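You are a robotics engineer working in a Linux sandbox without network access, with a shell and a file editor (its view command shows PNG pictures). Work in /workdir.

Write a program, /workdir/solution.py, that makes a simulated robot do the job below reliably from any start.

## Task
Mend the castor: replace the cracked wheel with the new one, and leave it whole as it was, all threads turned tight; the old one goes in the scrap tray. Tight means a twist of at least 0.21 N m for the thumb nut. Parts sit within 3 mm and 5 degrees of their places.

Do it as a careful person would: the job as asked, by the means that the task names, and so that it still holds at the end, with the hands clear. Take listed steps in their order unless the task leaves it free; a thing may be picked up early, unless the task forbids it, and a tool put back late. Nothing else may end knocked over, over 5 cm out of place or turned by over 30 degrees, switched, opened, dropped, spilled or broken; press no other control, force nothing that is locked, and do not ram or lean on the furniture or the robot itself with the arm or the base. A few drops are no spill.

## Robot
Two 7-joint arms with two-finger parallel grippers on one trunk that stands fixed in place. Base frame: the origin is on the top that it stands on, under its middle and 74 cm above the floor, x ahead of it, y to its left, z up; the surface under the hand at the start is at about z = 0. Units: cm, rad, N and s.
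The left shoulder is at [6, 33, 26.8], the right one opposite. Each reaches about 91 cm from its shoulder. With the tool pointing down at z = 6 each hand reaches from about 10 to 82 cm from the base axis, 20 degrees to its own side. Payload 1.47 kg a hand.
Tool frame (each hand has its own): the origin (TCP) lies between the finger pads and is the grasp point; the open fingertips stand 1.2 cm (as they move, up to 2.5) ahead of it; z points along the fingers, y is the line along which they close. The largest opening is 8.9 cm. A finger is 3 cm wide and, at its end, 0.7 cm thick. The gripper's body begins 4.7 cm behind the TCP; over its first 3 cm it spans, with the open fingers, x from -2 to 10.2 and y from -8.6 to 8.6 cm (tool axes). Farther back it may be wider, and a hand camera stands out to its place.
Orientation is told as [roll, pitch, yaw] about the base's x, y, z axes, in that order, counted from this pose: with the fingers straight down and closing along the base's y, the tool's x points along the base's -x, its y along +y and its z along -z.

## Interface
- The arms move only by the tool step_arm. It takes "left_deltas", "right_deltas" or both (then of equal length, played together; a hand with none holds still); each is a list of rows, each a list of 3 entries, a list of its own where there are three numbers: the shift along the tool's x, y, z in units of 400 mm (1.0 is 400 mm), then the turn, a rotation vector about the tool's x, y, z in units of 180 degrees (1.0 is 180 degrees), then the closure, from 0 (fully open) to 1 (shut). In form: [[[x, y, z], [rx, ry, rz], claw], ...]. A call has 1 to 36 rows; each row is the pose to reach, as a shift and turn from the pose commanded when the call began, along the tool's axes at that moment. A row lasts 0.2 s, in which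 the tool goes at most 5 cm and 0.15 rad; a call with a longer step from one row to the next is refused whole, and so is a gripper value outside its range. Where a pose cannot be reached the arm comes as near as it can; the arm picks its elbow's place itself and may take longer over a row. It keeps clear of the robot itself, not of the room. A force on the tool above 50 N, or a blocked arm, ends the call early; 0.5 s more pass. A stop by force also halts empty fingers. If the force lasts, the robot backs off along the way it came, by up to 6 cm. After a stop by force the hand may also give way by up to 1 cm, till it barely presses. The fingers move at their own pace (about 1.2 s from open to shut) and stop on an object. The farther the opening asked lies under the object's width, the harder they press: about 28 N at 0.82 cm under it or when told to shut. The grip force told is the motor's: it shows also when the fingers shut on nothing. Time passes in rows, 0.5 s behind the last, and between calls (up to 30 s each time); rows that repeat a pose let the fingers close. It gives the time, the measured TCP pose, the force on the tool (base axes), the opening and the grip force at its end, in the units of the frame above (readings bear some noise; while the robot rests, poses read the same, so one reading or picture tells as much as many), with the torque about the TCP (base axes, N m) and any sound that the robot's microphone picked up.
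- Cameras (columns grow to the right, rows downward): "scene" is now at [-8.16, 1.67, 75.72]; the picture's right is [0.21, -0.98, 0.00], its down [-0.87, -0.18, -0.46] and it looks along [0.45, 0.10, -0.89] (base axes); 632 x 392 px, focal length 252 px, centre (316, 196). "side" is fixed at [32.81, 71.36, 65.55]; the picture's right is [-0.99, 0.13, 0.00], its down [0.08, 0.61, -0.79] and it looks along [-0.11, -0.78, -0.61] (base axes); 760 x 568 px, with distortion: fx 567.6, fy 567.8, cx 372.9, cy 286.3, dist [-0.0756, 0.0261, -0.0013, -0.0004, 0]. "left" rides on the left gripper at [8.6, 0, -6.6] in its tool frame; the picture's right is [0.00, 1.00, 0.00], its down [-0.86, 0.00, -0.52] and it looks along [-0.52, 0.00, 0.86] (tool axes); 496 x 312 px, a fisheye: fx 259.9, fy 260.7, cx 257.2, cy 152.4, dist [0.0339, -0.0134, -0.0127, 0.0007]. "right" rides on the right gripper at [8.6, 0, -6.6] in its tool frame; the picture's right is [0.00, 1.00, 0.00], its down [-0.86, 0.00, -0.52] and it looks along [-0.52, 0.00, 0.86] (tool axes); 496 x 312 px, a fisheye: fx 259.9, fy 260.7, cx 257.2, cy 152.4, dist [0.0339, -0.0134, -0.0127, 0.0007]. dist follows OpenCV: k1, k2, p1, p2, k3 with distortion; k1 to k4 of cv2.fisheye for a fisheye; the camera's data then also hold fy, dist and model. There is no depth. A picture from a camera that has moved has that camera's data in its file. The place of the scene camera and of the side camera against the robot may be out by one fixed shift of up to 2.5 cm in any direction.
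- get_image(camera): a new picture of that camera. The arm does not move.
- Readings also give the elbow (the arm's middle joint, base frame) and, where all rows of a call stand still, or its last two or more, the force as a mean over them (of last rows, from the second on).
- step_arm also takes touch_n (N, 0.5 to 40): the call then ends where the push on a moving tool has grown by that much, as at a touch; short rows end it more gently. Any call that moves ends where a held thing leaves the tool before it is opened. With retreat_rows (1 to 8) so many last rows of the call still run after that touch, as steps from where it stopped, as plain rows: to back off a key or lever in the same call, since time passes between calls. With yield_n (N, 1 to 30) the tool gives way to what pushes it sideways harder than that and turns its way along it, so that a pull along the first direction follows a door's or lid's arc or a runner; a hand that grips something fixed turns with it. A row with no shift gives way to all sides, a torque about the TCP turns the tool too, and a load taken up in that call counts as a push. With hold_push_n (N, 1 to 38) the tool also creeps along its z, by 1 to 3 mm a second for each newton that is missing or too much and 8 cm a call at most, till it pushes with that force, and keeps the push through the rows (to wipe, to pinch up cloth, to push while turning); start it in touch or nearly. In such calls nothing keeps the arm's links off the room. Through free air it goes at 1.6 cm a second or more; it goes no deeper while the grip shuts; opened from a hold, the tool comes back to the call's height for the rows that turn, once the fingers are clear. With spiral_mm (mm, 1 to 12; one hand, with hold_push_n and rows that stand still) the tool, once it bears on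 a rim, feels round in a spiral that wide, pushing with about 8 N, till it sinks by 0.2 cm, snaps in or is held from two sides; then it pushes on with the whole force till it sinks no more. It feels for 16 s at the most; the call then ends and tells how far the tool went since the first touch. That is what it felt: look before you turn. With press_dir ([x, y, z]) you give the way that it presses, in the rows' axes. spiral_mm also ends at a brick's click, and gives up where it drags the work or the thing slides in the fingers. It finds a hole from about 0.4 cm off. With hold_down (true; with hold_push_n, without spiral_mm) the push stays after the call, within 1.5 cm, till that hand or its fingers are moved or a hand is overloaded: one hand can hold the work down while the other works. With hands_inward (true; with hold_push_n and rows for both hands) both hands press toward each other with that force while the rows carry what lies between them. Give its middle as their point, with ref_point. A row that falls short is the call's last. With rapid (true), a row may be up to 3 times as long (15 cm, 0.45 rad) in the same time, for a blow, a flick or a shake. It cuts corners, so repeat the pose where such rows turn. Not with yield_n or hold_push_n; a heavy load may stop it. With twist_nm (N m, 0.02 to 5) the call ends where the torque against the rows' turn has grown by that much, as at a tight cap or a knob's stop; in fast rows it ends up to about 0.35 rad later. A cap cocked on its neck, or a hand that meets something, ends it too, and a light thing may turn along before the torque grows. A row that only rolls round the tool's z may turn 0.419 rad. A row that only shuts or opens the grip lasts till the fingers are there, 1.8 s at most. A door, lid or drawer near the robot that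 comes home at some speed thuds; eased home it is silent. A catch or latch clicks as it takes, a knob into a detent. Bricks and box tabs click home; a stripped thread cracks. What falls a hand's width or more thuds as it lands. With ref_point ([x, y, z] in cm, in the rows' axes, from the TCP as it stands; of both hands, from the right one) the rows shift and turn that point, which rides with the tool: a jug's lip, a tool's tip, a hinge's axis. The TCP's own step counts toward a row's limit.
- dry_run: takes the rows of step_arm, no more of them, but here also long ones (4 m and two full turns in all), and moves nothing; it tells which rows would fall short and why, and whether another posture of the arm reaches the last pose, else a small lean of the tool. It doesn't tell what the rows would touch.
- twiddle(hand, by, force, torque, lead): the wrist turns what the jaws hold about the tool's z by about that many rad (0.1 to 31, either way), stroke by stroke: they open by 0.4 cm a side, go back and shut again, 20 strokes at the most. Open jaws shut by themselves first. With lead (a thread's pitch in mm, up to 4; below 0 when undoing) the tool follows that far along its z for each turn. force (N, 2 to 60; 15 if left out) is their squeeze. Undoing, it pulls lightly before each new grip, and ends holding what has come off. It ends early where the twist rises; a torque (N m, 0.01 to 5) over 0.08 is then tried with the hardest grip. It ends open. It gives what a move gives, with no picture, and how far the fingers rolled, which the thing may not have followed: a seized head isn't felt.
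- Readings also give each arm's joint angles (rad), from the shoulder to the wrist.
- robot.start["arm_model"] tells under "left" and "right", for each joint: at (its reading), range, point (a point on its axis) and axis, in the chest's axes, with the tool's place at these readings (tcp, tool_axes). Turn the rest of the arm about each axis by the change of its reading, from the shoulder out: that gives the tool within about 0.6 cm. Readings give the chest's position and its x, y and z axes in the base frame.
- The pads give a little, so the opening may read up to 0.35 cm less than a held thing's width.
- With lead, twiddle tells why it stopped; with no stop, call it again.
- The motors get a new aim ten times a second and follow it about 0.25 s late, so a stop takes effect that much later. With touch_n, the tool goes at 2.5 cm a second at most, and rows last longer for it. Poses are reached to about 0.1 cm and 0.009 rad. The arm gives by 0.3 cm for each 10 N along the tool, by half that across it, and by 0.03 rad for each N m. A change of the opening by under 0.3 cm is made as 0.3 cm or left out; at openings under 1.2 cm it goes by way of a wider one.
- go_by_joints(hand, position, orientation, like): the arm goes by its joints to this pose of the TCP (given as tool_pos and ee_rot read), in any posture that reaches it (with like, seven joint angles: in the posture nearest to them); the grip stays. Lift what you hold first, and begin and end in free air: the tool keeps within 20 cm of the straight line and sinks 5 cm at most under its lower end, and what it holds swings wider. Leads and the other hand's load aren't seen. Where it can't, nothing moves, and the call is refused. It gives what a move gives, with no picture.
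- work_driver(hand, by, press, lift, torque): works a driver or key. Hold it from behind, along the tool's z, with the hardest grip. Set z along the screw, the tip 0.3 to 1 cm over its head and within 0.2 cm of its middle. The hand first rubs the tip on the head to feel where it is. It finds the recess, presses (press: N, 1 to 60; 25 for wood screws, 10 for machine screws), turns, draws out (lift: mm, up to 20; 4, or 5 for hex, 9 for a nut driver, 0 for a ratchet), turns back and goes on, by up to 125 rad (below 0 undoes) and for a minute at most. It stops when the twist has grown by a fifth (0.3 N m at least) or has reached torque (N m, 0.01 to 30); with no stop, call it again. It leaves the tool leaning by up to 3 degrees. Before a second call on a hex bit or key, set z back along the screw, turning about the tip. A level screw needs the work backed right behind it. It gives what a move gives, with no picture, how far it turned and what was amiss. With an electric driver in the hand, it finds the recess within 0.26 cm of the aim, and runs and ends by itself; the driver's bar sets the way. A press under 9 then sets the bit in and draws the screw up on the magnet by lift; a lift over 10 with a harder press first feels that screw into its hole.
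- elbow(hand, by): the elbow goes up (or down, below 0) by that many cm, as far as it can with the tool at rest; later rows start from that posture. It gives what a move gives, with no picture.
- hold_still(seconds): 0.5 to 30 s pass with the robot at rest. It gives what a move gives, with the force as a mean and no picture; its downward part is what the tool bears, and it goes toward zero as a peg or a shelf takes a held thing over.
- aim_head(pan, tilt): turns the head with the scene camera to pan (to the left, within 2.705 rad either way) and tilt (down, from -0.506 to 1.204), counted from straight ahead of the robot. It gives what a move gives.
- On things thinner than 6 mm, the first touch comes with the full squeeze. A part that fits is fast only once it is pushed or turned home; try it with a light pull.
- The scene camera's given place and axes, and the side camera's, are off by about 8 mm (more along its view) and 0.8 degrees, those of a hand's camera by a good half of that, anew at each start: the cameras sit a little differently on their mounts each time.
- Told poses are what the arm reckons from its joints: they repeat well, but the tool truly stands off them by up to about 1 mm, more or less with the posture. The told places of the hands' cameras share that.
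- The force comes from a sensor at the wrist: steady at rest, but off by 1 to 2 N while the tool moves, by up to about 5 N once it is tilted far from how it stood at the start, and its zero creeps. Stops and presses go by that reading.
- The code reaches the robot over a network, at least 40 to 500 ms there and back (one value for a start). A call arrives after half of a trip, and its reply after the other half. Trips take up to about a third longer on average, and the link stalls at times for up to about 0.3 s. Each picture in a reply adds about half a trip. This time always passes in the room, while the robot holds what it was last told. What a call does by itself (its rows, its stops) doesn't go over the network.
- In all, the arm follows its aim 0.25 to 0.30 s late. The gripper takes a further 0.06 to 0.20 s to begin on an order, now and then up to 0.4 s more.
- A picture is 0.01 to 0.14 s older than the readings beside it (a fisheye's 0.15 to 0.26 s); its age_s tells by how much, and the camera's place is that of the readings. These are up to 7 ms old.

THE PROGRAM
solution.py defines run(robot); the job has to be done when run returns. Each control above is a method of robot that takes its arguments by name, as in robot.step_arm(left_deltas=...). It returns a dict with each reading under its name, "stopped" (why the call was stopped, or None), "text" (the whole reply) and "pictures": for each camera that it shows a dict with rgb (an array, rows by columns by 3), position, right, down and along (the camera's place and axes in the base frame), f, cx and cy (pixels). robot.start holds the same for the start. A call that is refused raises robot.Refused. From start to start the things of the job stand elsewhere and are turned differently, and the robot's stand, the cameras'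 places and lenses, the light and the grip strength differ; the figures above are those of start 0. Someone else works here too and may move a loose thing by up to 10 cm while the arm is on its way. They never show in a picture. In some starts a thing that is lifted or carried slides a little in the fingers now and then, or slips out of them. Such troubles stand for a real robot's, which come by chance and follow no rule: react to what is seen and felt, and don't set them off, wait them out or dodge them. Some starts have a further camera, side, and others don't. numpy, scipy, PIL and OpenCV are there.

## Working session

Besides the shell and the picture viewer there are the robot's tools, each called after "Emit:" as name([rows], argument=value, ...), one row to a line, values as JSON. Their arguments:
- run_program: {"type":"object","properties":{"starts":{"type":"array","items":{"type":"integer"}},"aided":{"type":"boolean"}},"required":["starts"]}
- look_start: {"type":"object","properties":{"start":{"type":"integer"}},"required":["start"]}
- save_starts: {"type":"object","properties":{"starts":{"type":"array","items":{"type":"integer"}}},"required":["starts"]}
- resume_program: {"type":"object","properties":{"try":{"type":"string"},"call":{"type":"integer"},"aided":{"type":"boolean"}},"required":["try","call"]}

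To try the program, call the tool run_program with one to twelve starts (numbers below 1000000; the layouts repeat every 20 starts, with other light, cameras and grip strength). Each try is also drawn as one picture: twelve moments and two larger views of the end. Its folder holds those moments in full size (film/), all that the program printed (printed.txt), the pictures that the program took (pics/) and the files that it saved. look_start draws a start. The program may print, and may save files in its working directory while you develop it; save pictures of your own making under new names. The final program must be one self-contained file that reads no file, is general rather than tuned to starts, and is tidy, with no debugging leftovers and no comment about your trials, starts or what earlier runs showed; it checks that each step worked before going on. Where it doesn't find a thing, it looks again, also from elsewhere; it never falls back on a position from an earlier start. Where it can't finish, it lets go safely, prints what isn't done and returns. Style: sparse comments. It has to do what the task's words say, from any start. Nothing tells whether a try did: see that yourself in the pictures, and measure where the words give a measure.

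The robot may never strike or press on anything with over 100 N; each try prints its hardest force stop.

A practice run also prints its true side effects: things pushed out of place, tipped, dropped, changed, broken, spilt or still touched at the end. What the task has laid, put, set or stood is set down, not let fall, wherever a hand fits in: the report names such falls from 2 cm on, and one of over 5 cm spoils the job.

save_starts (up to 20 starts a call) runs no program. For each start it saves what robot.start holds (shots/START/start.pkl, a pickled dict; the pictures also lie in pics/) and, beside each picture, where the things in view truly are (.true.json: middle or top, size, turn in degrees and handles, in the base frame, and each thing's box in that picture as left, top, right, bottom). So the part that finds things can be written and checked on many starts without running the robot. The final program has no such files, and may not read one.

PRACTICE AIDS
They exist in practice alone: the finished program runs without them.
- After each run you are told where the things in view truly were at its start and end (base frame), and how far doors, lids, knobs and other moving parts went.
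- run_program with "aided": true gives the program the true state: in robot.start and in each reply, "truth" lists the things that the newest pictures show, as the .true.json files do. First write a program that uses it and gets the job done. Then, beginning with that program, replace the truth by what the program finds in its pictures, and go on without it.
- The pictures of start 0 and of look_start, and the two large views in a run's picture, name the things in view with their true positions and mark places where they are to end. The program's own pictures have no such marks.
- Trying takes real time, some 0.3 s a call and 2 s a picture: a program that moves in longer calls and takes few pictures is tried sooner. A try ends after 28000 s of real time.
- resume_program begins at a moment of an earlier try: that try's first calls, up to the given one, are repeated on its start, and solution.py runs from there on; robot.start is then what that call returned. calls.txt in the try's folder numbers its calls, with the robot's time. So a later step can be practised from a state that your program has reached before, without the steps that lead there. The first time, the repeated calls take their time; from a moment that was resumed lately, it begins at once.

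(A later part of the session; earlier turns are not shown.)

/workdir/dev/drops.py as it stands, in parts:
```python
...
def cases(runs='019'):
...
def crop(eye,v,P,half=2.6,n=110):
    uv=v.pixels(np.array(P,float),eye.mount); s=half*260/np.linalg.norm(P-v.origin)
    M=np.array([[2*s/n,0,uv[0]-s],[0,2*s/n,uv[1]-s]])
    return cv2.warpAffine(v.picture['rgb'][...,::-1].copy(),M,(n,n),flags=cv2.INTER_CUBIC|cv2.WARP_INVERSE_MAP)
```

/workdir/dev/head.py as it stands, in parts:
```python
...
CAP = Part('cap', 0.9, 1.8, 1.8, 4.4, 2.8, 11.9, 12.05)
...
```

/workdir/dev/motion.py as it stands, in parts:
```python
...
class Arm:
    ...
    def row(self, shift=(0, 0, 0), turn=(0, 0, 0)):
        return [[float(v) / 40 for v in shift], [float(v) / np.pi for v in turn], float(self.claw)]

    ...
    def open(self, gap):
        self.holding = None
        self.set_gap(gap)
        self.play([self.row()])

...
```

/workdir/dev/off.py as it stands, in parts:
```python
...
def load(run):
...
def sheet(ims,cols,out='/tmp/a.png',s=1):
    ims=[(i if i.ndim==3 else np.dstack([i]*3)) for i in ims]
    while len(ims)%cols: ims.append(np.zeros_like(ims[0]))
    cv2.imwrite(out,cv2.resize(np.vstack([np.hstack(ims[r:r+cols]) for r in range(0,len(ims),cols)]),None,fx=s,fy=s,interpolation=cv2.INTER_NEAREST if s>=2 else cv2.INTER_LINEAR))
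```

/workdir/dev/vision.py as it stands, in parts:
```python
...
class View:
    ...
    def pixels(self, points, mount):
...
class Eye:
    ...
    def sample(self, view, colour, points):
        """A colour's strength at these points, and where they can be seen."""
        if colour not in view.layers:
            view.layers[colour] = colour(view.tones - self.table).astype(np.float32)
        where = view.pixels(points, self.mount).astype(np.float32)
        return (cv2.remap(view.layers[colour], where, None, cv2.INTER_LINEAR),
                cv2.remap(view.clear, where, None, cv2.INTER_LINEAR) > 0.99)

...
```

```bash
cd /workdir && cat dev/vision.py dev/bench.py
```

```text
# Tones are log(red/green), log(blue/green) and log(green), less those of the table.
def ramp(value, low, high):
    return np.clip((value - low) / (high - low), 0, 1)


def red(tones):
    return ramp(tones[..., 0], 0.18, 0.45) * ramp(tones[..., 1], -0.5, -0.3)


def redness(tones):
    return np.exp(tones[..., 2]) * (np.exp(tones[..., 0]) - 1)


def yellow(tones):
    return ramp(tones[..., 1], -0.3, -0.6) * ramp(tones[..., 0], 0.8, 0.55)


def black(tones):
    return ramp(tones[..., 2] - 2 * np.minimum(tones[..., 1], 0.2), -0.5, -0.8) * ramp(np.abs(tones[..., 0]), 0.25, 0.15)


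def pale(tones):
    return ramp(tones[..., 1], 0.06, 0.12) * ramp(tones[..., 1], 0.4, 0.3) * ramp(tones[..., 2], -0.6, -0.3)


def bare(tones):
    return (ramp(np.abs(tones[..., 0]), 0.13, 0.08) * ramp(tones[..., 1], 0.12, 0.08)
            * ramp(tones[..., 1], -0.35, -0.25) * ramp(tones[..., 2], -1.1, -0.85))


def whitish(tones):
    shade = tones[..., 2] - cv2.blur(tones[..., 2], (61, 61))
    return np.clip(tones[..., 1], -0.05, 0.22) * ramp(tones[..., 1], 0.42, 0.3) * ramp(shade, -0.45, -0.15) / 0.16


def light(tones):
    return tones[..., 2]


def edgy(tones):
    return ramp(np.hypot(*np.gradient(tones[..., 2])), 0.02, 0.07)


def seam(tones):
    soft = cv2.GaussianBlur(tones, (0, 0), 1.0)
    return ramp(3 * np.hypot(*np.gradient(soft[..., 1])) + np.hypot(*np.gradient(soft[..., 2])), 0.025, 0.05)


def blue(tones):
    return ramp(tones[..., 1], 0.35, 0.55)


def grid(centre, half, step):
    line = np.arange(-round(half / step), round(half / step) + 1) * step
    return np.stack(np.meshgrid(centre[0] + line, centre[1] + line, indexing='ij'), -1)


class View:
    """A picture of the hand camera, with the fingers blanked out."""

    def __init__(self, picture, pos, rot, gap):
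        self.picture, self.layers = picture, {}
        self.origin = np.array(picture['position'], float)
        self.axes = np.array([picture['right'], picture['down'], picture['along']], float)
        logs = np.log(cv2.GaussianBlur(picture['rgb'].astype(np.float32), (0, 0), 0.8) + 4)
        self.tones = np.dstack([logs[..., 0] - logs[..., 1], logs[..., 2] - logs[..., 1], logs[..., 1]])
        rows, columns = np.indices(logs.shape[:2])
        self.clear = (np.hypot(columns - picture['cx'], rows - picture['cy']) < 1.0 * picture['f']).astype(np.float32)
        tip = tip_reach(gap) + 0.7
        for side in (-1, 1):
            corners = np.array([(x, side * (gap / 2 + y), z) for x in (-2.0, 2.2)
                                for y, z in ((-0.6, tip), (1.6, tip), (-0.6, -3.5), (5.5, -3.5))])
            outline = self.pixels(pos + corners @ rot.T, np.zeros(6))
            cv2.fillConvexPoly(self.clear, cv2.convexHull(outline.astype(np.int32)), 0)

    def pixels(self, points, mount):
        local = ((points - self.origin) @ self.axes.T - mount[:3]) @ Rotation.from_rotvec(mount[3:]).as_matrix()
        across = np.hypot(local[..., 0], local[..., 1]) + 1e-9
        angle = np.minimum(np.arctan2(across, local[..., 2]), 1.3)
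        bent = angle * np.polyval([*self.picture['dist'][::-1], 1], angle ** 2) / across
        return (local[..., :2] * bent[..., None] * [self.picture['f'], self.picture['fy']]
                + [self.picture['cx'], self.picture['cy']])



class Eye:
    """Finds things in views. It learns the table's colour and how the camera sits on the hand."""

    def __init__(self, views):
        self.mount = np.zeros(6)
        tones = np.concatenate([view.tones[view.clear > 0][::7] for view in views])
        self.table = np.median(tones, 0)
        for _ in range(8):
            self.table = np.median(tones[np.hypot(*(tones - self.table)[:, :2].T) < 0.07], 0)

    def sample(self, view, colour, points):
        """A colour's strength at these points, and where they can be seen."""
        if colour not in view.layers:
            view.layers[colour] = colour(view.tones - self.table).astype(np.float32)
        where = view.pixels(points, self.mount).astype(np.float32)
        return (cv2.remap(view.layers[colour], where, None, cv2.INTER_LINEAR),
                cv2.remap(view.clear, where, None, cv2.INTER_LINEAR) > 0.99)

    def plan(self, views, colour, cells, z):
        """A colour seen from above on the plane at height z; steep rays count most."""
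        total, weight = np.zeros((2,) + cells.shape[:2], np.float32)
        for view in views:
            values, seen = self.sample(view, colour, lifted(cells, z))
            slope = np.linalg.norm(cells - view.origin[:2], axis=-1) / (view.origin[2] - z)
            share = seen / (1 + slope ** 2) ** 4
            total, weight = total + share * values, weight + share
        return (total / np.maximum(weight, 1e-9)).astype(np.float32), (weight > 0).astype(np.float32)

    def rings(self, views, cells):
        """Gives a function for the mean of a colour on a ring round each cell."""
        step = cells[1, 0, 0] - cells[0, 0, 0]

        def ring(colour, z, inner, outer):
            values, seen = self.plan(views, colour, cells, z)
            radius = np.linalg.norm(grid((0, 0), outer + step, step), axis=-1)
            kernel = ramp(radius, outer + step / 2, outer - step / 2) * ramp(radius, inner - step / 2, inner + step / 2)
            kernel = (kernel / kernel.sum()).astype(np.float32)
            total, share = (cv2.filter2D(v, -1, kernel, borderType=cv2.BORDER_CONSTANT) for v in (values, seen))
            return total / np.maximum(share, 0.7)
        return ring

    def find(self, views, look, centre, half, step, floor=0.0, allowed=lambda cells: True):
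        """The best place within a square for a look that stands at this height, and its score from 0 to 1."""
        cells = grid(centre, half + 7, step)
        score = look(self.rings(views, cells), floor) * (np.abs(cells - centre).max(-1) <= half) * allowed(cells)
        best = cells[np.unravel_index(score.argmax(), score.shape)]
        weight = np.maximum(score - 0.8 * score.max(), 0) * (np.linalg.norm(cells - best, axis=-1) < 1.5) + 1e-12
        return (cells * weight[..., None]).sum((0, 1)) / weight.sum(), float(score.max())

    def find_tray(self, views, centre, half, empty=True):
        """The tray's middle, its turn and a score, from its rim and, while it is empty, its plain floor."""
        step = 0.4
        cells = grid(centre, half + 14, step)
        ring, edges = self.rings(views, cells), self.plan(views, edgy, cells, TRAY_HEIGHT)[0]
        likely = np.abs(cells - centre).max(-1) <= half
        if empty:
            likely = (likely * ramp(ring(pale, 0.4, 0, 5.5), 0.35, 0.6) * ramp(ring(edgy, 0.4, 0, 5), 0.2, 0.08)
                      * ramp(ring(bare, 0, 12, 14), 0.25, 0.45))
        best = (np.array(centre, float), 0.0, 0.0)
        for turn in np.radians(np.arange(0, 180, 3)):
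            outline = ramp(np.abs(outside(grid((0, 0), 12, step), turn, TRAY) + 0.15), 0.6, 0.2)
            score = cv2.filter2D(edges, -1, (outline / outline.sum()).astype(np.float32)) * likely
            if score.max() > best[2]:
                best = (cells[np.unravel_index(score.argmax(), score.shape)], turn, float(score.max()))
        return best

    def axis_scores(self, views, part, centre, axes):
        """How well a small part's outline and dark bore fit the views, if its top points along each of these axes."""
        colour, sections = SHAPES[part]
        patch, scores = grid((0, 0), 2.4, 0.08), np.zeros(len(axes))
        for view in views:
            ray = unit(centre - view.origin)
            frame = np.array([unit(np.cross(ray, UP)), np.cross(unit(np.cross(ray, UP)), ray), ray])
            (body, seen), (lit, _) = (self.sample(view, layer, centre + patch @ frame[:2]) for layer in (colour, light))
            dark = np.clip(cv2.GaussianBlur(lit, (0, 0), 5) - lit, 0, 0.4)
            for k, axis in enumerate(axes @ frame.T):
                solid, bore = outlines(patch[4:-4, 4:-4], axis, sections)
                fit = (cv2.matchTemplate((np.minimum(body, 1) - 0.4) * seen, solid - bore, cv2.TM_CCORR)
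                       + cv2.matchTemplate(12 * (dark - 0.12) * seen, bore, cv2.TM_CCORR))
                scores[k] += fit.max() * 0.08 ** 2 / len(views)
        return scores

    def rim(self, view, centre, z):
        """Pixels on the edge between a wheel's red rim and its tyre."""
        rays, radii = spokes(48), RIM + np.arange(-0.9, 0.9, 0.03)
        values, seen = self.sample(view, redness, lifted(centre + rays[:, None] * radii[:, None], z))
        fall = -np.gradient(cv2.GaussianBlur(values, (0, 0), 2, sigmaY=0.01), axis=1)
        good = seen.all(1) & (fall.max(1) > 0.35 * np.percentile(fall.max(1), 75))
        return view.pixels(lifted(centre + rays * radii[fall.argmax(1), None], z), self.mount)[good]

    def calibrate(self, views, axle):
        """Fits the camera's mount and the axle's place to the old wheel's rim, seen from all round."""
        z = WHEEL.seat + RIM_HEIGHT
        places = [self.find([view], castor_look, axle, 2.5, 0.15)[0] for view in views]
        edges = [self.rim(view, place, z) for view, place in zip(views, places)]
        circle = spokes(180)[np.arange(181) % 180]

        def misfit(values):
            errors = [values[:3] / 0.4, values[3:6] / 0.01, [(values[8] - RIM) / 0.05]]
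            for view, pixels in zip(views, edges):
                line = view.pixels(lifted(values[6:8] + values[8] * circle, z), values[:6])
                nearest = np.linalg.norm(pixels[:, None] - line[:-1], axis=-1).argmin(1)
                along, off = line[nearest + 1] - line[nearest], pixels - line[nearest]
                errors.append((along[:, 0] * off[:, 1] - along[:, 1] * off[:, 0]) / np.linalg.norm(along, axis=1))
            return np.concatenate(errors)
        fit = least_squares(misfit, np.r_[self.mount, np.mean(places, 0), RIM], loss='soft_l1', x_scale='jac')
        self.mount = fit.x[:6]
        return fit.x[6:8], float(np.median(np.abs(fit.fun)))


def turned(offsets, turn):
    return offsets @ np.array([[np.cos(turn), -np.sin(turn)], [np.sin(turn), np.cos(turn)]])


def outside(offsets, turn, box):
    """The distance outward from a turned box, given by two corners."""
    local = turned(offsets, turn)
    return np.maximum(box[0] - local, local - box[1]).max(-1)


def outlines(patch, axis, sections):
    """Masks of a turned part and of its bore's mouth, for an axis given in a view's own frame."""
    long, end_on = np.hypot(*axis[:2]) + 1e-9, abs(axis[2])
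    along, across = patch @ axis[:2] / long, patch @ [-axis[1], axis[0]] / long

    def cylinder(radius, low, high):
        beyond = np.maximum(np.maximum(low * long - along, along - high * long), 0)
        return np.hypot(beyond / (end_on + 1e-3), across) < radius
    solid = np.any([cylinder(*section) for section in sections], 0)
    end = sections[0][1] if axis[2] > 0 else sections[-1][2]
    bore = cylinder(BORE, end, end) & (end_on > 0.2) & (axis[2] > 0 or sections is not SHAPES[CAP][1])
    return solid.astype(np.float32), bore.astype(np.float32)


def wheel_look(ring, z, inner=2.0):
    z += RIM_HEIGHT
    return ring(red, z, inner, RIM - 0.1) * (1 - ring(red, z, RIM + 0.15, 4.9))


def castor_look(ring, z):
    return wheel_look(ring, z + WHEEL.seat, 2.9) * ramp(ring(yellow, z + NUT.seat + 1.2, 0, 2.2), 0.01, 0.08)


def guard_look(ring, z):
    return ring(black, z + 0.6, 0.8, 2.5) * (1 - ring(black, z + 0.6, 2.7, 3.6))


def nut_look(ring, z):
    return ring(yellow, z + 1.1, 0.5, 1.5) * (1 - ring(yellow, z + 1.1, 1.7, 2.8))


def cap_look(ring, z):
    contrast = ring(whitish, z + 1.3, 0, 0.8) - ring(whitish, z + 1.3, 1.3, 2.3)
    return np.clip(contrast, 0, 1.2) * ramp(ring(light, z + 1.3, 0, 0.8) - ring(light, z + 1.3, 1.2, 1.9), -0.05, 0.12)


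# Colour, and sections as (radius, from, to) about the middle, from the underside up.
SHAPES = {CAP: (whitish, ((0.9, -0.9, 0.6), (0.65, 0.6, 0.9))), NUT: (yellow, ((0.93, -0.8, -0.2), (1.5, -0.2, 0.8)))}


class Bench:
    """A plan of the table: the castor, the tray and the loose parts; all else that isn't bare counts as tall."""

    def __init__(self, eye, views, axle, wheel, tray, tray_turn):
        self.axle, self.tray, self.tray_turn = axle, tray, tray_turn
        self.fitted, self.places = {OLD_WHEEL, GUARD, NUT, CAP}, {WHEEL: wheel}
        near = grid(axle, 20, 0.5)
        plate = eye.plan(views, blue, near, PLATE_HEIGHT)[0]
        self.turn = max(np.radians(np.arange(0, 360, 2)), key=lambda turn: plate[outside(near - axle, turn, PLATE) < 0].sum())
        cells = self.cells = grid((35, 0), 70, 0.5)
        free = (eye.plan(views, bare, cells, 0)[0] > 0.6) & (eye.plan(views, seam, cells, 0)[0] < 0.5)
        free |= ((outside(cells - axle, self.turn, PLATE) < 2.5) | (np.linalg.norm(cells - wheel, axis=-1) < 7.5)
                 | (outside(cells - tray, tray_turn, TRAY) < 3.5))
        regions = label(free)[0]
        taken = binary_opening(regions != regions[tuple(np.round((axle - cells[0, 0]) / 0.5).astype(int))], np.ones((4, 4)))
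        blobs = label(taken)[0]
        taken &= np.bincount(blobs.ravel())[blobs] > 120
        self.room = 0.5 * (distance_transform_edt(~taken) - distance_transform_edt(taken)) + 0.5

    def solids(self, points, but=None):
        """For each thing, how far outside its outline the points are, and the heights that it spans."""
        offsets, in_tray = points - self.axle, outside(points - self.tray, self.tray_turn, TRAY)
        radius = np.linalg.norm(offsets, axis=-1)
        yield np.full(radius.shape, -9.0), -99, 0.0
        yield map_coordinates(self.room, np.moveaxis(points - self.cells[0, 0], -1, 0) / 0.5, order=1, mode='nearest'), 0, TALL
        yield in_tray, 0, TRAY_FLOOR
        yield np.abs(in_tray) - 0.2, 0, TRAY_HEIGHT
        yield outside(offsets, self.turn, PLATE), 0, PLATE_HEIGHT
        yield outside(offsets, self.turn, FORK), 0, FORK_HEIGHT
        yield radius - 2.6, 0, WHEEL.seat
        yield radius - 0.4, 0, STUD_TOP
        stands = [(part, radius, part.seat) for part in self.fitted]
        stands += [(part, np.linalg.norm(points - place, axis=-1), 0.0) for part, place in self.places.items()]
        for part, distance, floor in stands:
            if part is not but:
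                yield distance - part.radius, floor, floor + min(part.height, TYRE_HEIGHT)
                yield distance - part.width / 2, floor, floor + part.height

    def surface(self, places, margin=0.0, but=None):
        """The height of the highest thing within a margin of each place."""
        return np.max([np.where(distance < margin, top, 0) for distance, _, top in self.solids(places, but)], 0)

    def hand_room(self, poses, gap, but=None):
        """How far sideways the hand stays from anything at its height, in all these poses."""
        points = np.vstack([hand_points(pose, gap) for pose in poses])
        return min(np.where((low - 0.3 < points[:, 2]) & (points[:, 2] < top), distance, 99).min()
                   for distance, low, top in self.solids(points[:, :2], but))

    def profile(self, line, gap, held):
        """The least TCP heights along a line of poses that clear everything, without dips."""
        points = np.array([hand_points(pose, gap) for pose in line])
        if held:
            underside = np.vstack([[(0, 0)], held.radius * spokes(14), held.radius * spokes(7) / 2])
            points = np.hstack([points, [pose[:3] - grip_pose(held, np.zeros(2), 0, *pose[3:])[:3] + lifted(underside, 0)
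                                         for pose in line]])
        margin = 1.4 if held else 2.0
        need = line[:, 2] + (self.surface(points[..., :2], margin, held) + margin - points[..., 2]).max(1)
        need = maximum_filter1d(need, 3, mode='nearest')
        return np.minimum(np.maximum.accumulate(need), np.maximum.accumulate(need[::-1])[::-1])

    def route(self, corners, gap, held=None):
        """A way through poses, ending at the last or at the lowest clear one over it. With a part held it keeps low."""
        line = np.vstack([np.linspace(start, end, 3 + int(np.linalg.norm((end - start) * [0.8, 0.8, 0, 8, 8])))
                          for start, end in zip(corners, corners[1:])])
        need = self.profile(line, gap, held)
        line[:, 2] = need if held else np.maximum(need, line[:, 2])
        line[0, 2] = max(line[0, 2], corners[0][2])
        return np.vstack([line, raised(corners[-1], max(line[-1, 2] - corners[-1][2], 0))])

    def exposure(self, way, held):
        """Grows with a way's length, and much more where the part hangs high or over other things."""
        over = self.surface(way[1:, :2], held.radius, held) > 2
        return np.linalg.norm(np.diff(way[:, :3], axis=0), axis=1) @ (1 + (way[1:, 2] - held.grip) ** 2 / 25 + 8 * over)

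    def carrying_routes(self, start, goal, held):
        """The straight way and ways round a corner, the least exposed first."""
        ways = [self.route([start, goal], held.width, held)]
        for end in (start, goal) if np.linalg.norm((goal - start)[:2]) > 10 else ():
            for corner in end[:2] + 16 * spokes(10):
                before, after = (np.linalg.norm(corner - pose[:2]) for pose in (start, goal))
                pose = np.r_[corner, (start[2:] * after + goal[2:] * before) / (before + after)]
                if within_reach(pose) and corner[0] > 14 and np.linalg.norm(corner - SHOULDER) > 22:
                    ways.append(self.route([start, pose, goal], held.width, held))
        return sorted(ways, key=lambda way: self.exposure(way, held))

    def roomy_spots(self, part, near, count):
        """Places with room for the hand all round, the nearest first, and how crowded each still is."""
        cells = self.cells[::6, ::6].reshape(-1, 2)
        crowding = np.maximum(np.abs(np.linalg.norm(cells - SHOULDER, axis=-1) - 46) - 15, 0)
        crowding += np.maximum(20 - cells[:, 0], 0) + np.maximum(22 - np.linalg.norm(cells - SHOULDER * [1, -1], axis=-1), 0)
        for distance, _, top in self.solids(cells, part):
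            crowding += (top > 0) * np.maximum((12 if top > 7 else part.radius + 6) - distance, 0)
        order = np.argsort(np.linalg.norm(cells - near, axis=-1) + 10 * crowding)[:count]
        return zip(cells[order], crowding[order])

    def free_spot(self, part, yaw):
        """A roomy place with a short, low way to it from the axle."""
        def cost(spot):
            way = self.route([at(self.axle, 0, yaw), at(spot[0], 0, yaw)], part.width, part)
            return self.exposure(way, part) + 30 * spot[1]
        return min(self.roomy_spots(part, self.axle, 16), key=cost)[0]

    def likely(self, part, cells, floor, tried):
        """How well each cell will do for a fallen part whose underside is at this height."""
        low, high = self.surface(cells, -0.6, part), self.surface(cells, part.radius, part)
        weight = 1.0 * (low - 1.2 < floor) * (floor < np.where(high < TALL, high, low) + 1.6)
        wheels = [self.axle if wheel in self.fitted else self.places.get(wheel) for wheel in {WHEEL, OLD_WHEEL} - {part}]
        wheels = [place for place in wheels if place is not None]
        for place in [*tried, *(wheels if part.radius > 4 else ())]:
            weight *= np.linalg.norm(cells - place, axis=-1) > part.radius + 0.5
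        if part is CAP and floor < 10:
            local = turned(cells - self.axle, self.turn)
            metal = np.linalg.norm(np.abs(local - PLATE.mean(0)) - BOLTS, axis=-1) < 1.3
            metal |= (outside(cells - self.axle, self.turn, FORK) < 0.3) & (np.linalg.norm(local, axis=-1) > 5)
            for place in wheels:
                metal |= np.linalg.norm(cells - place, axis=-1) < 1.6
            weight *= 1 - 0.6 * metal
        return weight
```

```bash
cd /workdir && cat dev/log.py dev/ex15.py dev/ex14.py dev/drops.py dev/off.py dev/ev.sh; ls runs/020_start2 runs/020_start2/film; cat runs/020_start2/printed.txt | head -50
```

```text
import pickle, traceback
np.set_printoptions(precision=2, suppress=True, linewidth=200)
SHOTS, DEPTH, CALLS = [], [0], [0]
def NOTE(*a):
    with open('log.txt', 'a') as f: f.write(' '.join(str(x) for x in a) + '\n')
class Proxy:
    def __init__(self, robot): self._r = robot; self.start = robot.start; self.Refused = robot.Refused; self.T = {}; self.last = robot.start
    def __getattr__(self, name):
        fn = getattr(self._r, name)
        def call(**kw):
            CALLS[0] += 1
            try: r = fn(**kw)
            except self.Refused as e: NOTE(f'  [{CALLS[0]}] REFUSED', name, e); raise
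            tr = r.get('truth') or []
            ch = ''
            for t in tr:
                if 'centre' in t:
                    key = (t['centre'], t.get('tilt'))
                    if self.T.get(t['name']) != key: ch += f" T:{t['name']}{t['centre']}t{t.get('tilt')}y{t.get('yaw')}"
                    self.T[t['name']] = key
            if name == 'get_image':
                l = self.last
                SHOTS.append(dict(call=CALLS[0], pic={k: v for k, v in r['pictures']['left'].items() if k != 'rgb'}, truth=tr, pos=l['left_tool_pos'], rot=l['left_ee_rot'], gap=l['left_finger_gap']))
                pickle.dump(SHOTS, open('shots.pkl', 'wb')); NOTE(f'  [{CALLS[0]}] pic {len(SHOTS) - 1}', ch)
            elif name == 'dry_run': NOTE(f'  [{CALLS[0]}] dry', r['text'][:140].replace('\n', ' '))
            else:
                self.last = r
                extra = [l[:150] for l in r['text'].split('\n') if not l.startswith(('left_', 'right_', 'clock', 'chest', 'head pan', 'right joints allow', 'left joints allow', 'taken', 'truth'))]
                rows = kw.get('left_deltas') or []; opts = {k: v for k, v in kw.items() if not k.endswith('deltas')}
                NOTE(f"  [{CALLS[0]}] t={r['clock']:.0f} n={len(rows)} p={r['left_tool_pos']} r={r['left_ee_rot']} F={r['left_contact_force']} Mz={r['left_moment'][2]} gap={r['left_finger_gap']} j7={r['left_joint angles'][6]} {opts or ''} {' | '.join(extra)}{ch}")
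            return r
        return call
def brief(v):
    if isinstance(v, Part): return v.name
    if isinstance(v, View): return 'view'
    if isinstance(v, (list, tuple)): return '(' + ','.join(brief(x) for x in v) + ')'
    if isinstance(v, float): return f'{v:.2f}'
    return getattr(v, '__name__', None) or str(v)
def trace(cls, names):
    for n in names:
        def wrap_(fn, n=n):
            def g(self, *a, **k):
                if cls is Job: NOTE('#' * (DEPTH[0] + 1), n, *[brief(x) for x in a])
                DEPTH[0] += 1
                try: v = fn(self, *a, **k)
                except Exception as e:
                    NOTE('!' * DEPTH[0], n, repr(e)); raise
                finally: DEPTH[0] -= 1
                if v is not None and n != 'survey': NOTE('=' * (DEPTH[0] + 1), n, *([brief(x) for x in a[1:2]] if cls is Eye else []), '->', brief(v))
                return v
            return g
        setattr(cls, n, wrap_(getattr(cls, n)))
trace(Job, [n for n, f in vars(Job).items() if callable(f) and n not in ('__init__', 'travel', 'way_to', 'on_axle', 'reaches', 'choose')])
trace(Eye, ['find_tray', 'calibrate'])
trace(Bench, ['free_spot'])
_run = run
def run(robot):
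    try: _run(Proxy(robot))
    except Exception: NOTE(traceback.format_exc()); raise


TRUE = {CAP: 'axle cap', NUT: 'thumb nut', GUARD: 'thread guard', OLD_WHEEL: 'cracked wheel', WHEEL: 'new wheel'}
def truth(robot, part):
    t = [t for s in SHOTS[-4:] for t in s['truth'] if t['name'] == TRUE[part]]
    return t[-1] if t else {}
def run(robot):
    robot = Proxy(robot); job = Job(robot); arm = job.arm; job.look_round(); out = []
    for part in (CAP, NUT):
        try:
            spot, yaw = job.turning_place(part, job.axle); print(part.name, spot, round(wrap(yaw - easy_yaw(spot)), 1))
            job.take_off(part); job.set_down(part, spot); line = ''
            for k in range(7):
                a = len(SHOTS); found = job.inspect(part, spot); t = truth(robot, part)
                out.append(dict(part=part.name, slip=np.r_[spot, 0], shots=(a, a, len(SHOTS)), truth=t, fitted=[])); pickle.dump(out, open('drops.pkl', 'wb'))
                if found is None: line += f' none/{t.get("tilt")}'; break
                place, axis = found; job.bench.places[part] = place
                line += f' {np.degrees(np.arccos(axis[2])):.0f}/{t.get("tilt")}({np.linalg.norm(place - t["centre"][:2]):.1f})'
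                if k >= 2 and axis[2] > 0.9: break
                job.quarter_turn(part, place, -axis if k < 2 else axis, spot, yaw)
            print(line)
        except Trouble as e: print(part.name, line, e); break


TRUE = {CAP: 'axle cap', NUT: 'thumb nut', GUARD: 'thread guard', OLD_WHEEL: 'cracked wheel', WHEEL: 'new wheel'}
def run(robot):
    robot = Proxy(robot); job = Job(robot); arm = job.arm; job.look_round(); out = []
    rng = np.random.default_rng(int(1000 * job.axle.sum()) % 9973)
    for part in (CAP, NUT, GUARD, OLD_WHEEL):
        try:
            place = job.bench.free_spot(part, job.yaw) if part.radius < 4 else job.bench.tray
            try:
                job.take_off(part)
                way = job.way_to(at(place, part.grip + 2, arm.yaw)); high = int((way[:, 2] - part.grip > 6).sum())
                k = int(rng.integers(1, high + 1)); arm.follow(way[:k])
                arm.holding = None; arm.set_gap(part.opening); arm.follow(way[k:k + 2] * [1, 1, 0, 1, 1] + [0, 0, arm.pos[2], 0, 0], step=0.7)
            except Slipped: pass
            job.bench.fitted.discard(part); slip = arm.pos; arm.set_gap(FULL_GAP); arm.height(22)
            a = len(SHOTS); job.views_round(slip[:2], 22, 0.3); b = len(SHOTS)
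            t = [t for s in SHOTS[a:] for t in s['truth'] if t['name'] == TRUE[part]]
            if t: job.views_round(np.array(t[-1]['centre'][:2]), t[-1]['centre'][2] + 10, 0)
            rel = np.array(t[-1]['centre']) - np.r_[job.axle, 0] if t else None
            print(part.name, 'from', (slip - np.r_[job.axle, part.grip]).round(0), '->', t and rel.round(1), t and t[-1]['tilt'])
            out.append(dict(part=part.name, slip=slip, shots=(a, b, len(SHOTS)), truth=t and t[-1], fitted=[p.name for p in job.bench.fitted]))
            pickle.dump(out, open('drops.pkl', 'wb'))
            if t and np.linalg.norm(rel[:2]) < 5 and rel[2] > 5: break
        except Trouble as e: print(part.name, e); break
exec(open('/workdir/dev/off.py').read()); exec(open('/workdir/dev/job.py').read())
import os
def cases(runs='019'):
    for d in sorted(glob.glob(f'/workdir/runs/{runs}_start*')):
        if not os.path.exists(d+'/drops.pkl'): continue
        run=os.path.basename(d); S,V=load(run); T={}
        for s in S[:6][::-1]: T.update(s['T'])
        eye=Eye(V[:4]); ax,mf=eye.calibrate(V[4:10],np.array(T['cracked wheel']['centre'][:2]))
        tr,turn,_=eye.find_tray(V[:4],(38,0),55); b=Bench(eye,V[:4],ax,np.array(T['new wheel']['centre'][:2]),tr,turn)
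        for c in pickle.load(open(d+'/drops.pkl','rb')):
            part=[p for p in LOOKS if p.name==c['part']][0]; i,j,k=c['shots']
            b.fitted={p for p in LOOKS if p.name in c['fitted']}
            yield run,part,eye,b,V[i:j],V[j:k],c['truth'],c['slip']
def crop(eye,v,P,half=2.6,n=110):
    uv=v.pixels(np.array(P,float),eye.mount); s=half*260/np.linalg.norm(P-v.origin)
    M=np.array([[2*s/n,0,uv[0]-s],[0,2*s/n,uv[1]-s]])
    return cv2.warpAffine(v.picture['rgb'][...,::-1].copy(),M,(n,n),flags=cv2.INTER_CUBIC|cv2.WARP_INVERSE_MAP)
import pickle,glob,sys,time,json
for _f in ('head','motion','vision','bench'): exec(open(f'/workdir/dev/{_f}.py').read())
np.set_printoptions(precision=2,suppress=True,linewidth=200)
def load(run):
    S=pickle.load(open(f'/workdir/runs/{run}/shots.pkl','rb'))
    fs=[f for f in sorted(glob.glob(f'/workdir/runs/{run}/pics/*_left.png'),key=lambda f:int(f.split('/')[-1].split('_')[0])) if not f.endswith('/000_left.png')]
    fs=fs[len(fs)-len(S):]; V=[]
    for s,f in zip(S,fs):
        s['pic']['rgb']=cv2.imread(f)[...,::-1].copy(); s['file']=f
        V.append(View(s['pic'],np.array(s['pos']),Rotation.from_euler('xyz',s['rot']).as_matrix()@DOWN,s['gap']))
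        s['T']={t['name']:t for t in s['truth']}
    return S,V
def sheet(ims,cols,out='/tmp/a.png',s=1):
    ims=[(i if i.ndim==3 else np.dstack([i]*3)) for i in ims]
    while len(ims)%cols: ims.append(np.zeros_like(ims[0]))
    cv2.imwrite(out,cv2.resize(np.vstack([np.hstack(ims[r:r+cols]) for r in range(0,len(ims),cols)]),None,fx=s,fy=s,interpolation=cv2.INTER_NEAREST if s>=2 else cv2.INTER_LINEAR))
#!/bin/sh
# events of a run: slips, stops, moves
for d in /workdir/runs/$1_start*; do echo "== $(basename $d): $(tail -1 $d/printed.txt | cut -c1-70)"; grep -n "left the tool\|^!\|REFUSED\|out of reach, appr\|thud\|crack\b\|spiral\|Error" $d/log.txt | grep -v "^[0-9]*:!!" | sed -e 's/ r=\[[^]]*\]//' -e 's/; the commanded pose[^T]*/ /' -e 's/ Mz=[^ ]*//' | cut -c1-${2:-260}; done
runs/020_start2:
calls.txt
drops.pkl
film
film.png
log.txt
pics
printed.txt
shots.pkl
solution.py

runs/020_start2/film:
00_0s.png
01_18s.png
02_40s.png
03_57s.png
04_72s.png
05_94s.png
06_105s.png
07_124s.png
08_152s.png
09_177s.png
10_209s.png
11_246s.png
cap [46. 20.] -1.6
cap  90/0(0.1) 90/90(0.2) 180/180(0.2) 90/90(0.3) stopped in row 5 (left hand): the arm was blocked (forearm on something outside); the commanded pose is now the measured one
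```

```bash
cd /workdir && for d in runs/020_start*; do echo "== $d"; cat $d/printed.txt | cut -c1-250; done; grep -n "blocked" -B8 runs/020_start2/log.txt | cut -c1-260 | tail -14; echo; grep -n "blocked" -B8 runs/020_start5/log.txt | cut -c1-260 | tail -14
```

```text
== runs/020_start1
cap [52. 17.] -1.6
 90/0(0.2) 90/90(0.2) 180/180(0.2) 135/135(0.3) 135/90(0.5) 90/90(0.2) 51/0(0.2)
nut  90/0(0.2) 90/90(0.2) 180/180(0.2) 135/135(0.3) 135/90(0.5) 90/90(0.2) 51/0(0.2) a place is out of reach
== runs/020_start12
cap [43. 17.] -1.6
 51/0(0.4) 90/90(0.5) 135/180(0.8) 90/90(0.4) 51/0(0.4) 135/180(0.7) 90/90(0.5)
nut [52. 23.] -1.2
 0/0(0.1) 51/90(0.3) 0/0(0.1)
== runs/020_start14
Traceback (most recent call last):
  File "solution.py", line 1238, in run
    spot, yaw = job.turning_place(part, job.axle); print(part.name, spot, round(wrap(yaw - easy_yaw(spot)), 1))
                ~~~~~~~~~~~~~~~~~^^^^^^^^^^^^^^^^
  File "solution.py", line 1213, in g
    try: v = fn(self, *a, **k)
             ~~^^^^^^^^^^^^^^^
  File "solution.py", line 852, in turning_place
    upright = self.choose(plans)[0]
              ~~~~~~~~~~~^^^^^^^
  File "solution.py", line 672, in choose
    raise Trouble('a place is out of reach')
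<run_path>.Trouble: a place is out of reach

During handling of the above exception, another exception occurred:

Traceback (most recent call last):
  File "solution.py", line 1249, in run
    except Trouble as e: print(part.name, line, e); break
                                          ^^^^
UnboundLocalError: cannot access local variable 'line' where it is not associated with a value
== runs/020_start2
cap [46. 20.] -1.6
cap  90/0(0.1) 90/90(0.2) 180/180(0.2) 90/90(0.3) stopped in row 5 (left hand): the arm was blocked (forearm on something outside); the commanded pose is now the measured one
== runs/020_start5
cap [46. 17.] -1.6
 51/0(0.3) 90/90(0.4) 135/180(0.7) 90/90(0.5) 51/0(0.3) 180/180(0.6) 90/90(0.3)
nut [55. 20.] -1.6
nut  stopped in row 10 (left hand): the arm was blocked (forearm on something outside); the commanded pose is now the measured one
== runs/020_start7
Traceback (most recent call last):
  File "solution.py", line 1238, in run
    spot, yaw = job.turning_place(part, job.axle); print(part.name, spot, round(wrap(yaw - easy_yaw(spot)), 1))
                ~~~~~~~~~~~~~~~~~^^^^^^^^^^^^^^^^
  File "solution.py", line 1213, in g
    try: v = fn(self, *a, **k)
             ~~^^^^^^^^^^^^^^^
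  File "solution.py", line 852, in turning_place
    upright = self.choose(plans)[0]
              ~~~~~~~~~~~^^^^^^^
  File "solution.py", line 672, in choose
    raise Trouble('a place is out of reach')
<run_path>.Trouble: a place is out of reach

During handling of the above exception, another exception occurred:

Traceback (most recent call last):
  File "solution.py", line 1249, in run
    except Trouble as e: print(part.name, line, e); break
                                          ^^^^
UnboundLocalError: cannot access local variable 'line' where it is not associated with a value
175-  [127] t=236 n=11 p=[46.37, 21.02, 6.52] r=[0.004, 1.124, 1.236] F=[-0.2, -1.2, 0.5] Mz=-0.03 gap=1.79 j7=0.321   T:axle cap[45.9, 19.6, 5.4]t26y37.0
176-  [128] t=237 n=1 p=[46.39, 21.06, 4.52] r=[0.004, 1.122, 1.236] F=[-0.3, -0.9, 0.5] Mz=0.01 gap=1.79 j7=0.328   T:axle cap[46.0, 19.7, 3.4]t26y37.0
177-  [129] t=241 n=23 p=[46.38, 21.04, 2.45] r=[0.005, 1.122, 1.238] F=[-0.3, -1.3, 1.2] Mz=-0.02 gap=1.79 j7=0.387 {'touch_n': 2.5} stopped in row 16 (left hand): the force on the tool changed by as much as was asked; the commanded pose now lies on the row's
178-  [130] t=242 n=1 p=[46.38, 21.04, 2.45] r=[0.005, 1.122, 1.238] F=[-0.3, -1.1, 0.6] Mz=-0.01 gap=4.37 j7=0.387   T:axle cap[46.1, 20.3, 0.9]t0y43.0
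179-  [131] t=244 n=4 p=[46.29, 21.06, 8.0] r=[-0.011, 1.124, 1.224] F=[-0.3, -1.0, 0.5] Mz=-0.02 gap=4.37 j7=0.422  
180-# inspect cap [46. 20.]
181-## views_round [46. 20.] 5.00 -0.30
182-  [132] dry every row is in reach
183:  [133] t=246 n=16 p=[45.07, 21.06, 7.57] r=[-0.005, 0.95, 0.937] F=[0.2, -0.9, 0.1] Mz=-0.08 gap=8.88 j7=0.424  the left forearm leant on something, up to 63 N | stops so far: 1 | stopped in row 5 (left hand): the arm was blocked (forearm on something out
184:!! views_round Trouble('stopped in row 5 (left hand): the arm was blocked (forearm on something outside); the commanded pose is now the measured one')
185:! inspect Trouble('stopped in row 5 (left hand): the arm was blocked (forearm on something outside); the commanded pose is now the measured one')

374-  [272] t=456 n=3 p=[54.97, 19.95, 6.87] r=[0.004, 0.004, 2.1] F=[-0.1, 0.0, -0.3] Mz=-0.02 gap=5.01 j7=1.705  
375-# inspect nut [55. 20.]
376-## views_round [55. 20.] 5.00 -0.30
377-  [273] dry every row is in reach
378-  [274] t=461 n=20 p=[55.06, 20.0, 5.36] r=[0.004, -0.244, -0.527] F=[-0.5, 0.4, -0.4] Mz=-0.02 gap=8.88 j7=-0.827  
379-  [275] t=463 n=6 p=[55.02, 20.08, 4.96] r=[-0.003, -0.302, -1.035] F=[-0.2, 0.1, -0.3] Mz=-0.01 gap=8.88 j7=-1.414  
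380-  [276] pic 32 
381-  [277] dry every row is in reach
382:  [278] t=466 n=14 p=[53.61, 20.11, 5.0] r=[-0.002, -0.3, -2.051] F=[0.2, 0.2, 0.4] Mz=-0.02 gap=8.88 j7=-2.159  the left forearm leant on something, up to 48 N | hardest press of base, trunk or arm so far: 46 N | stops so far: 1 | stopped in row 10 (left 
383:!! views_round Trouble('stopped in row 10 (left hand): the arm was blocked (forearm on something outside); the commanded pose is now the measured one')
384:! inspect Trouble('stopped in row 10 (left hand): the arm was blocked (forearm on something outside); the commanded pose is now the measured one')
```

View /workdir/runs/020_start2/film.png

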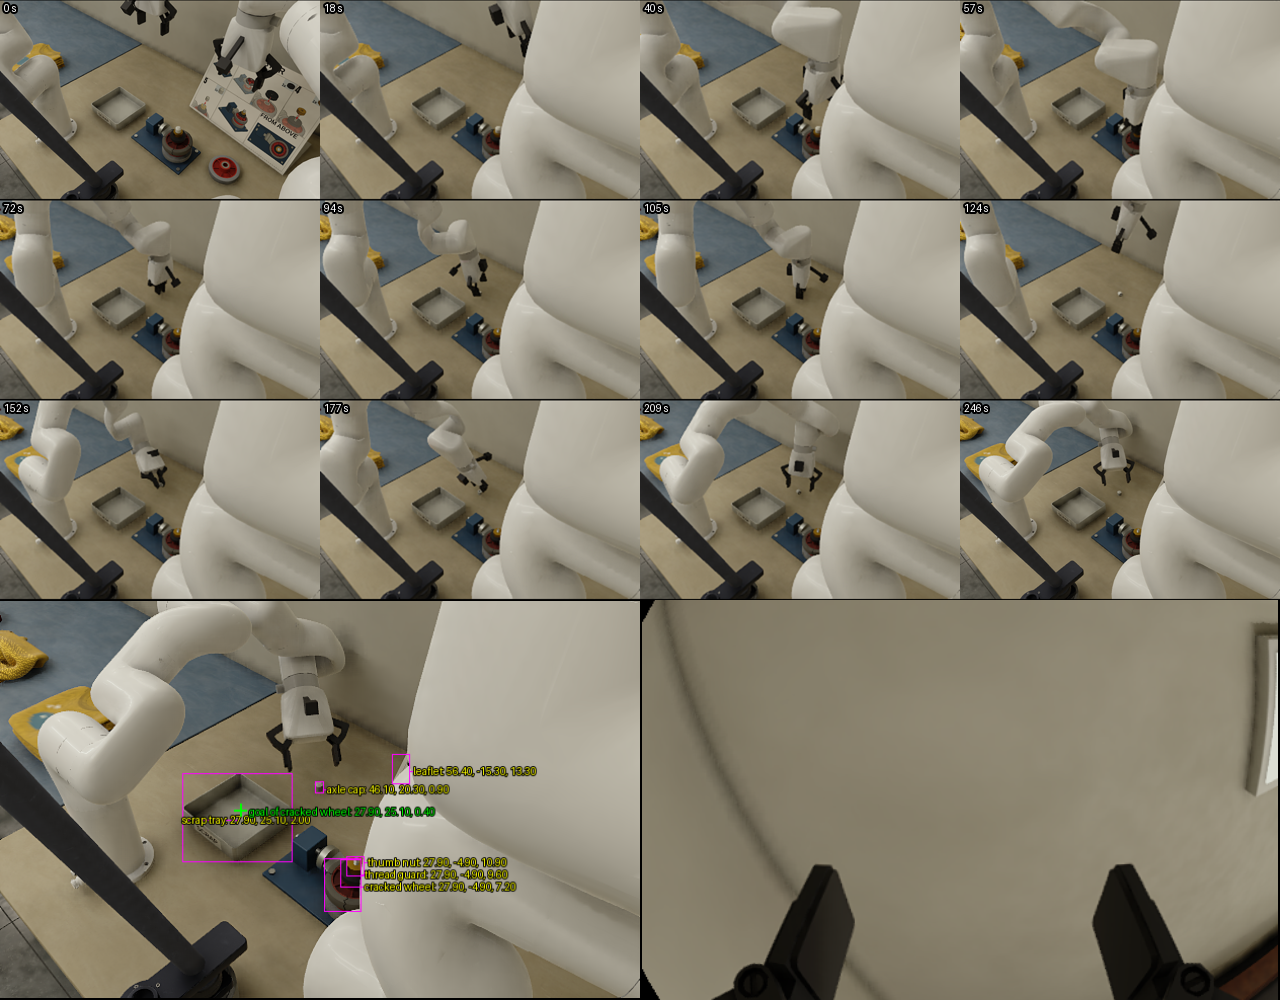

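View /workdir/runs/020_start5/film.png

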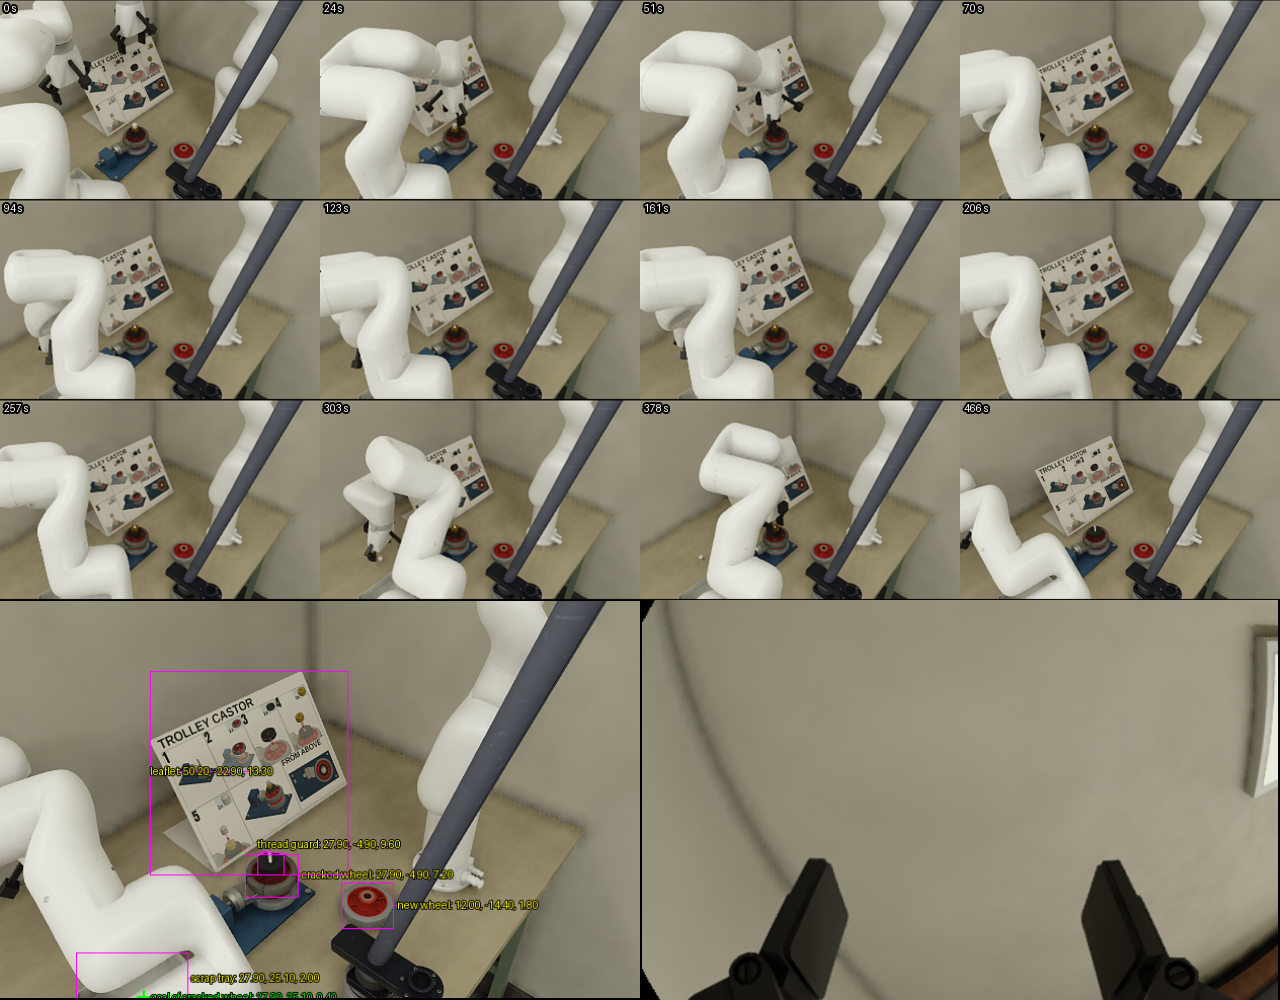

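```bash
cd /workdir && python3 -c "
import pickle,numpy as np
np.set_printoptions(precision=2,suppress=True,linewidth=200)
s=pickle.load(open('shots/0/start.pkl','rb')) if __import__('os').path.exists('shots/0/start.pkl') else None
m=s['arm_model']['left']
for k in m: print(k, np.array(m[k]) if not isinstance(m[k],str) else m[k])
print(s.keys())
"; ls shots | tr '\n' ' '; for i in $(seq 0 19); do ls shots/$i/pics | grep -c side.png; done | tr '\n' ' '
```

```text
at [ 0.89 -0.33 -0.24  1.86 -0.08  1.6  -2.48]
range [[-3.05  3.05]
 [-2.02  2.06]
 [-3.05  3.05]
 [-0.05  3.16]
 [-3.05  3.05]
 [-1.66  3.11]
 [-3.05  3.05]]
point [[ 6.   33.    0.  ]
 [ 6.   33.    0.  ]
 [-0.05 40.45 27.69]
 [ 3.95 37.49 29.36]
 [31.13 17.08 38.19]
 [31.13 17.08 38.19]
 [37.13 12.4  28.49]]
axis [[ 0.    0.   -1.  ]
 [ 0.78  0.63  0.  ]
 [ 0.21 -0.25 -0.94]
 [ 0.61  0.79 -0.08]
 [-0.79  0.61 -0.03]
 [ 0.61  0.79  0.  ]
 [-0.    0.    1.  ]]
slides [False False False False False False False]
tcp [37.14 12.4  13.51]
tool_axes [[-1. -0. -0.]
 [-0.  1. -0.]
 [ 0. -0. -1.]]
dict_keys(['stopped', 'text', 'clock', 'left_tool_pos', 'left_ee_rot', 'left_contact_force', 'left_moment', 'left_finger_gap', 'left_finger_force', 'left_joint angles', 'left_elbow', 'right_tool_pos', 'right_ee_rot', 'right_contact_force', 'right_moment', 'right_finger_gap', 'right_finger_force', 'right_joint angles', 'right_elbow', 'chest position', 'chest axes', 'head pan, tilt', 'pictures', 'arm_model'])
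0 1 10 11 12 13 14 15 16 17 18 19 2 3 4 5 6 7 8 9 1 1 1 1 1 1 1 1 1 1 1 1 1 1 1 1 1 1 1 1 
```

```bash
cd /workdir && cat > /tmp/v1.py <<'E'
exec(open('/workdir/dev/drops.py').read())
C=list(cases('020')); ims=[]; last=None; n=0
for run,part,eye,b,far,near,t,slip in C:
    if not t or len(near)<4 or part is not CAP: continue
    if run in('020_start2',): continue
    key=(run,t['tilt'])
    if key==last or n>=10: continue
    seen=globals().setdefault('SEEN',set())
    if key in seen: continue
    seen.add(key); n+=1
    P=np.array(t['centre']); row=[crop(eye,v,P,2.2,130) for v in near[:4]]
    cv2.putText(row[0],f"{run[9:]} t{t['tilt']}",(2,12),0,0.45,(0,0,255),1)
    for v in near[:4]:
        eye.sample(v,whitish,P[None,None]); uv=v.pixels(P,eye.mount); s=2.2*260/np.linalg.norm(P-v.origin)
        M=np.array([[2*s/130,0,uv[0]-s],[0,2*s/130,uv[1]-s]])
        w=cv2.warpAffine(v.layers[whitish],M,(130,130),flags=cv2.INTER_CUBIC|cv2.WARP_INVERSE_MAP)
        row.append(np.dstack([np.clip(w*170+50,0,255).astype(np.uint8)]*3))
    ims+=row
sheet(ims,8)
E
python3 /tmp/v1.py
```

```text
(no output)
```

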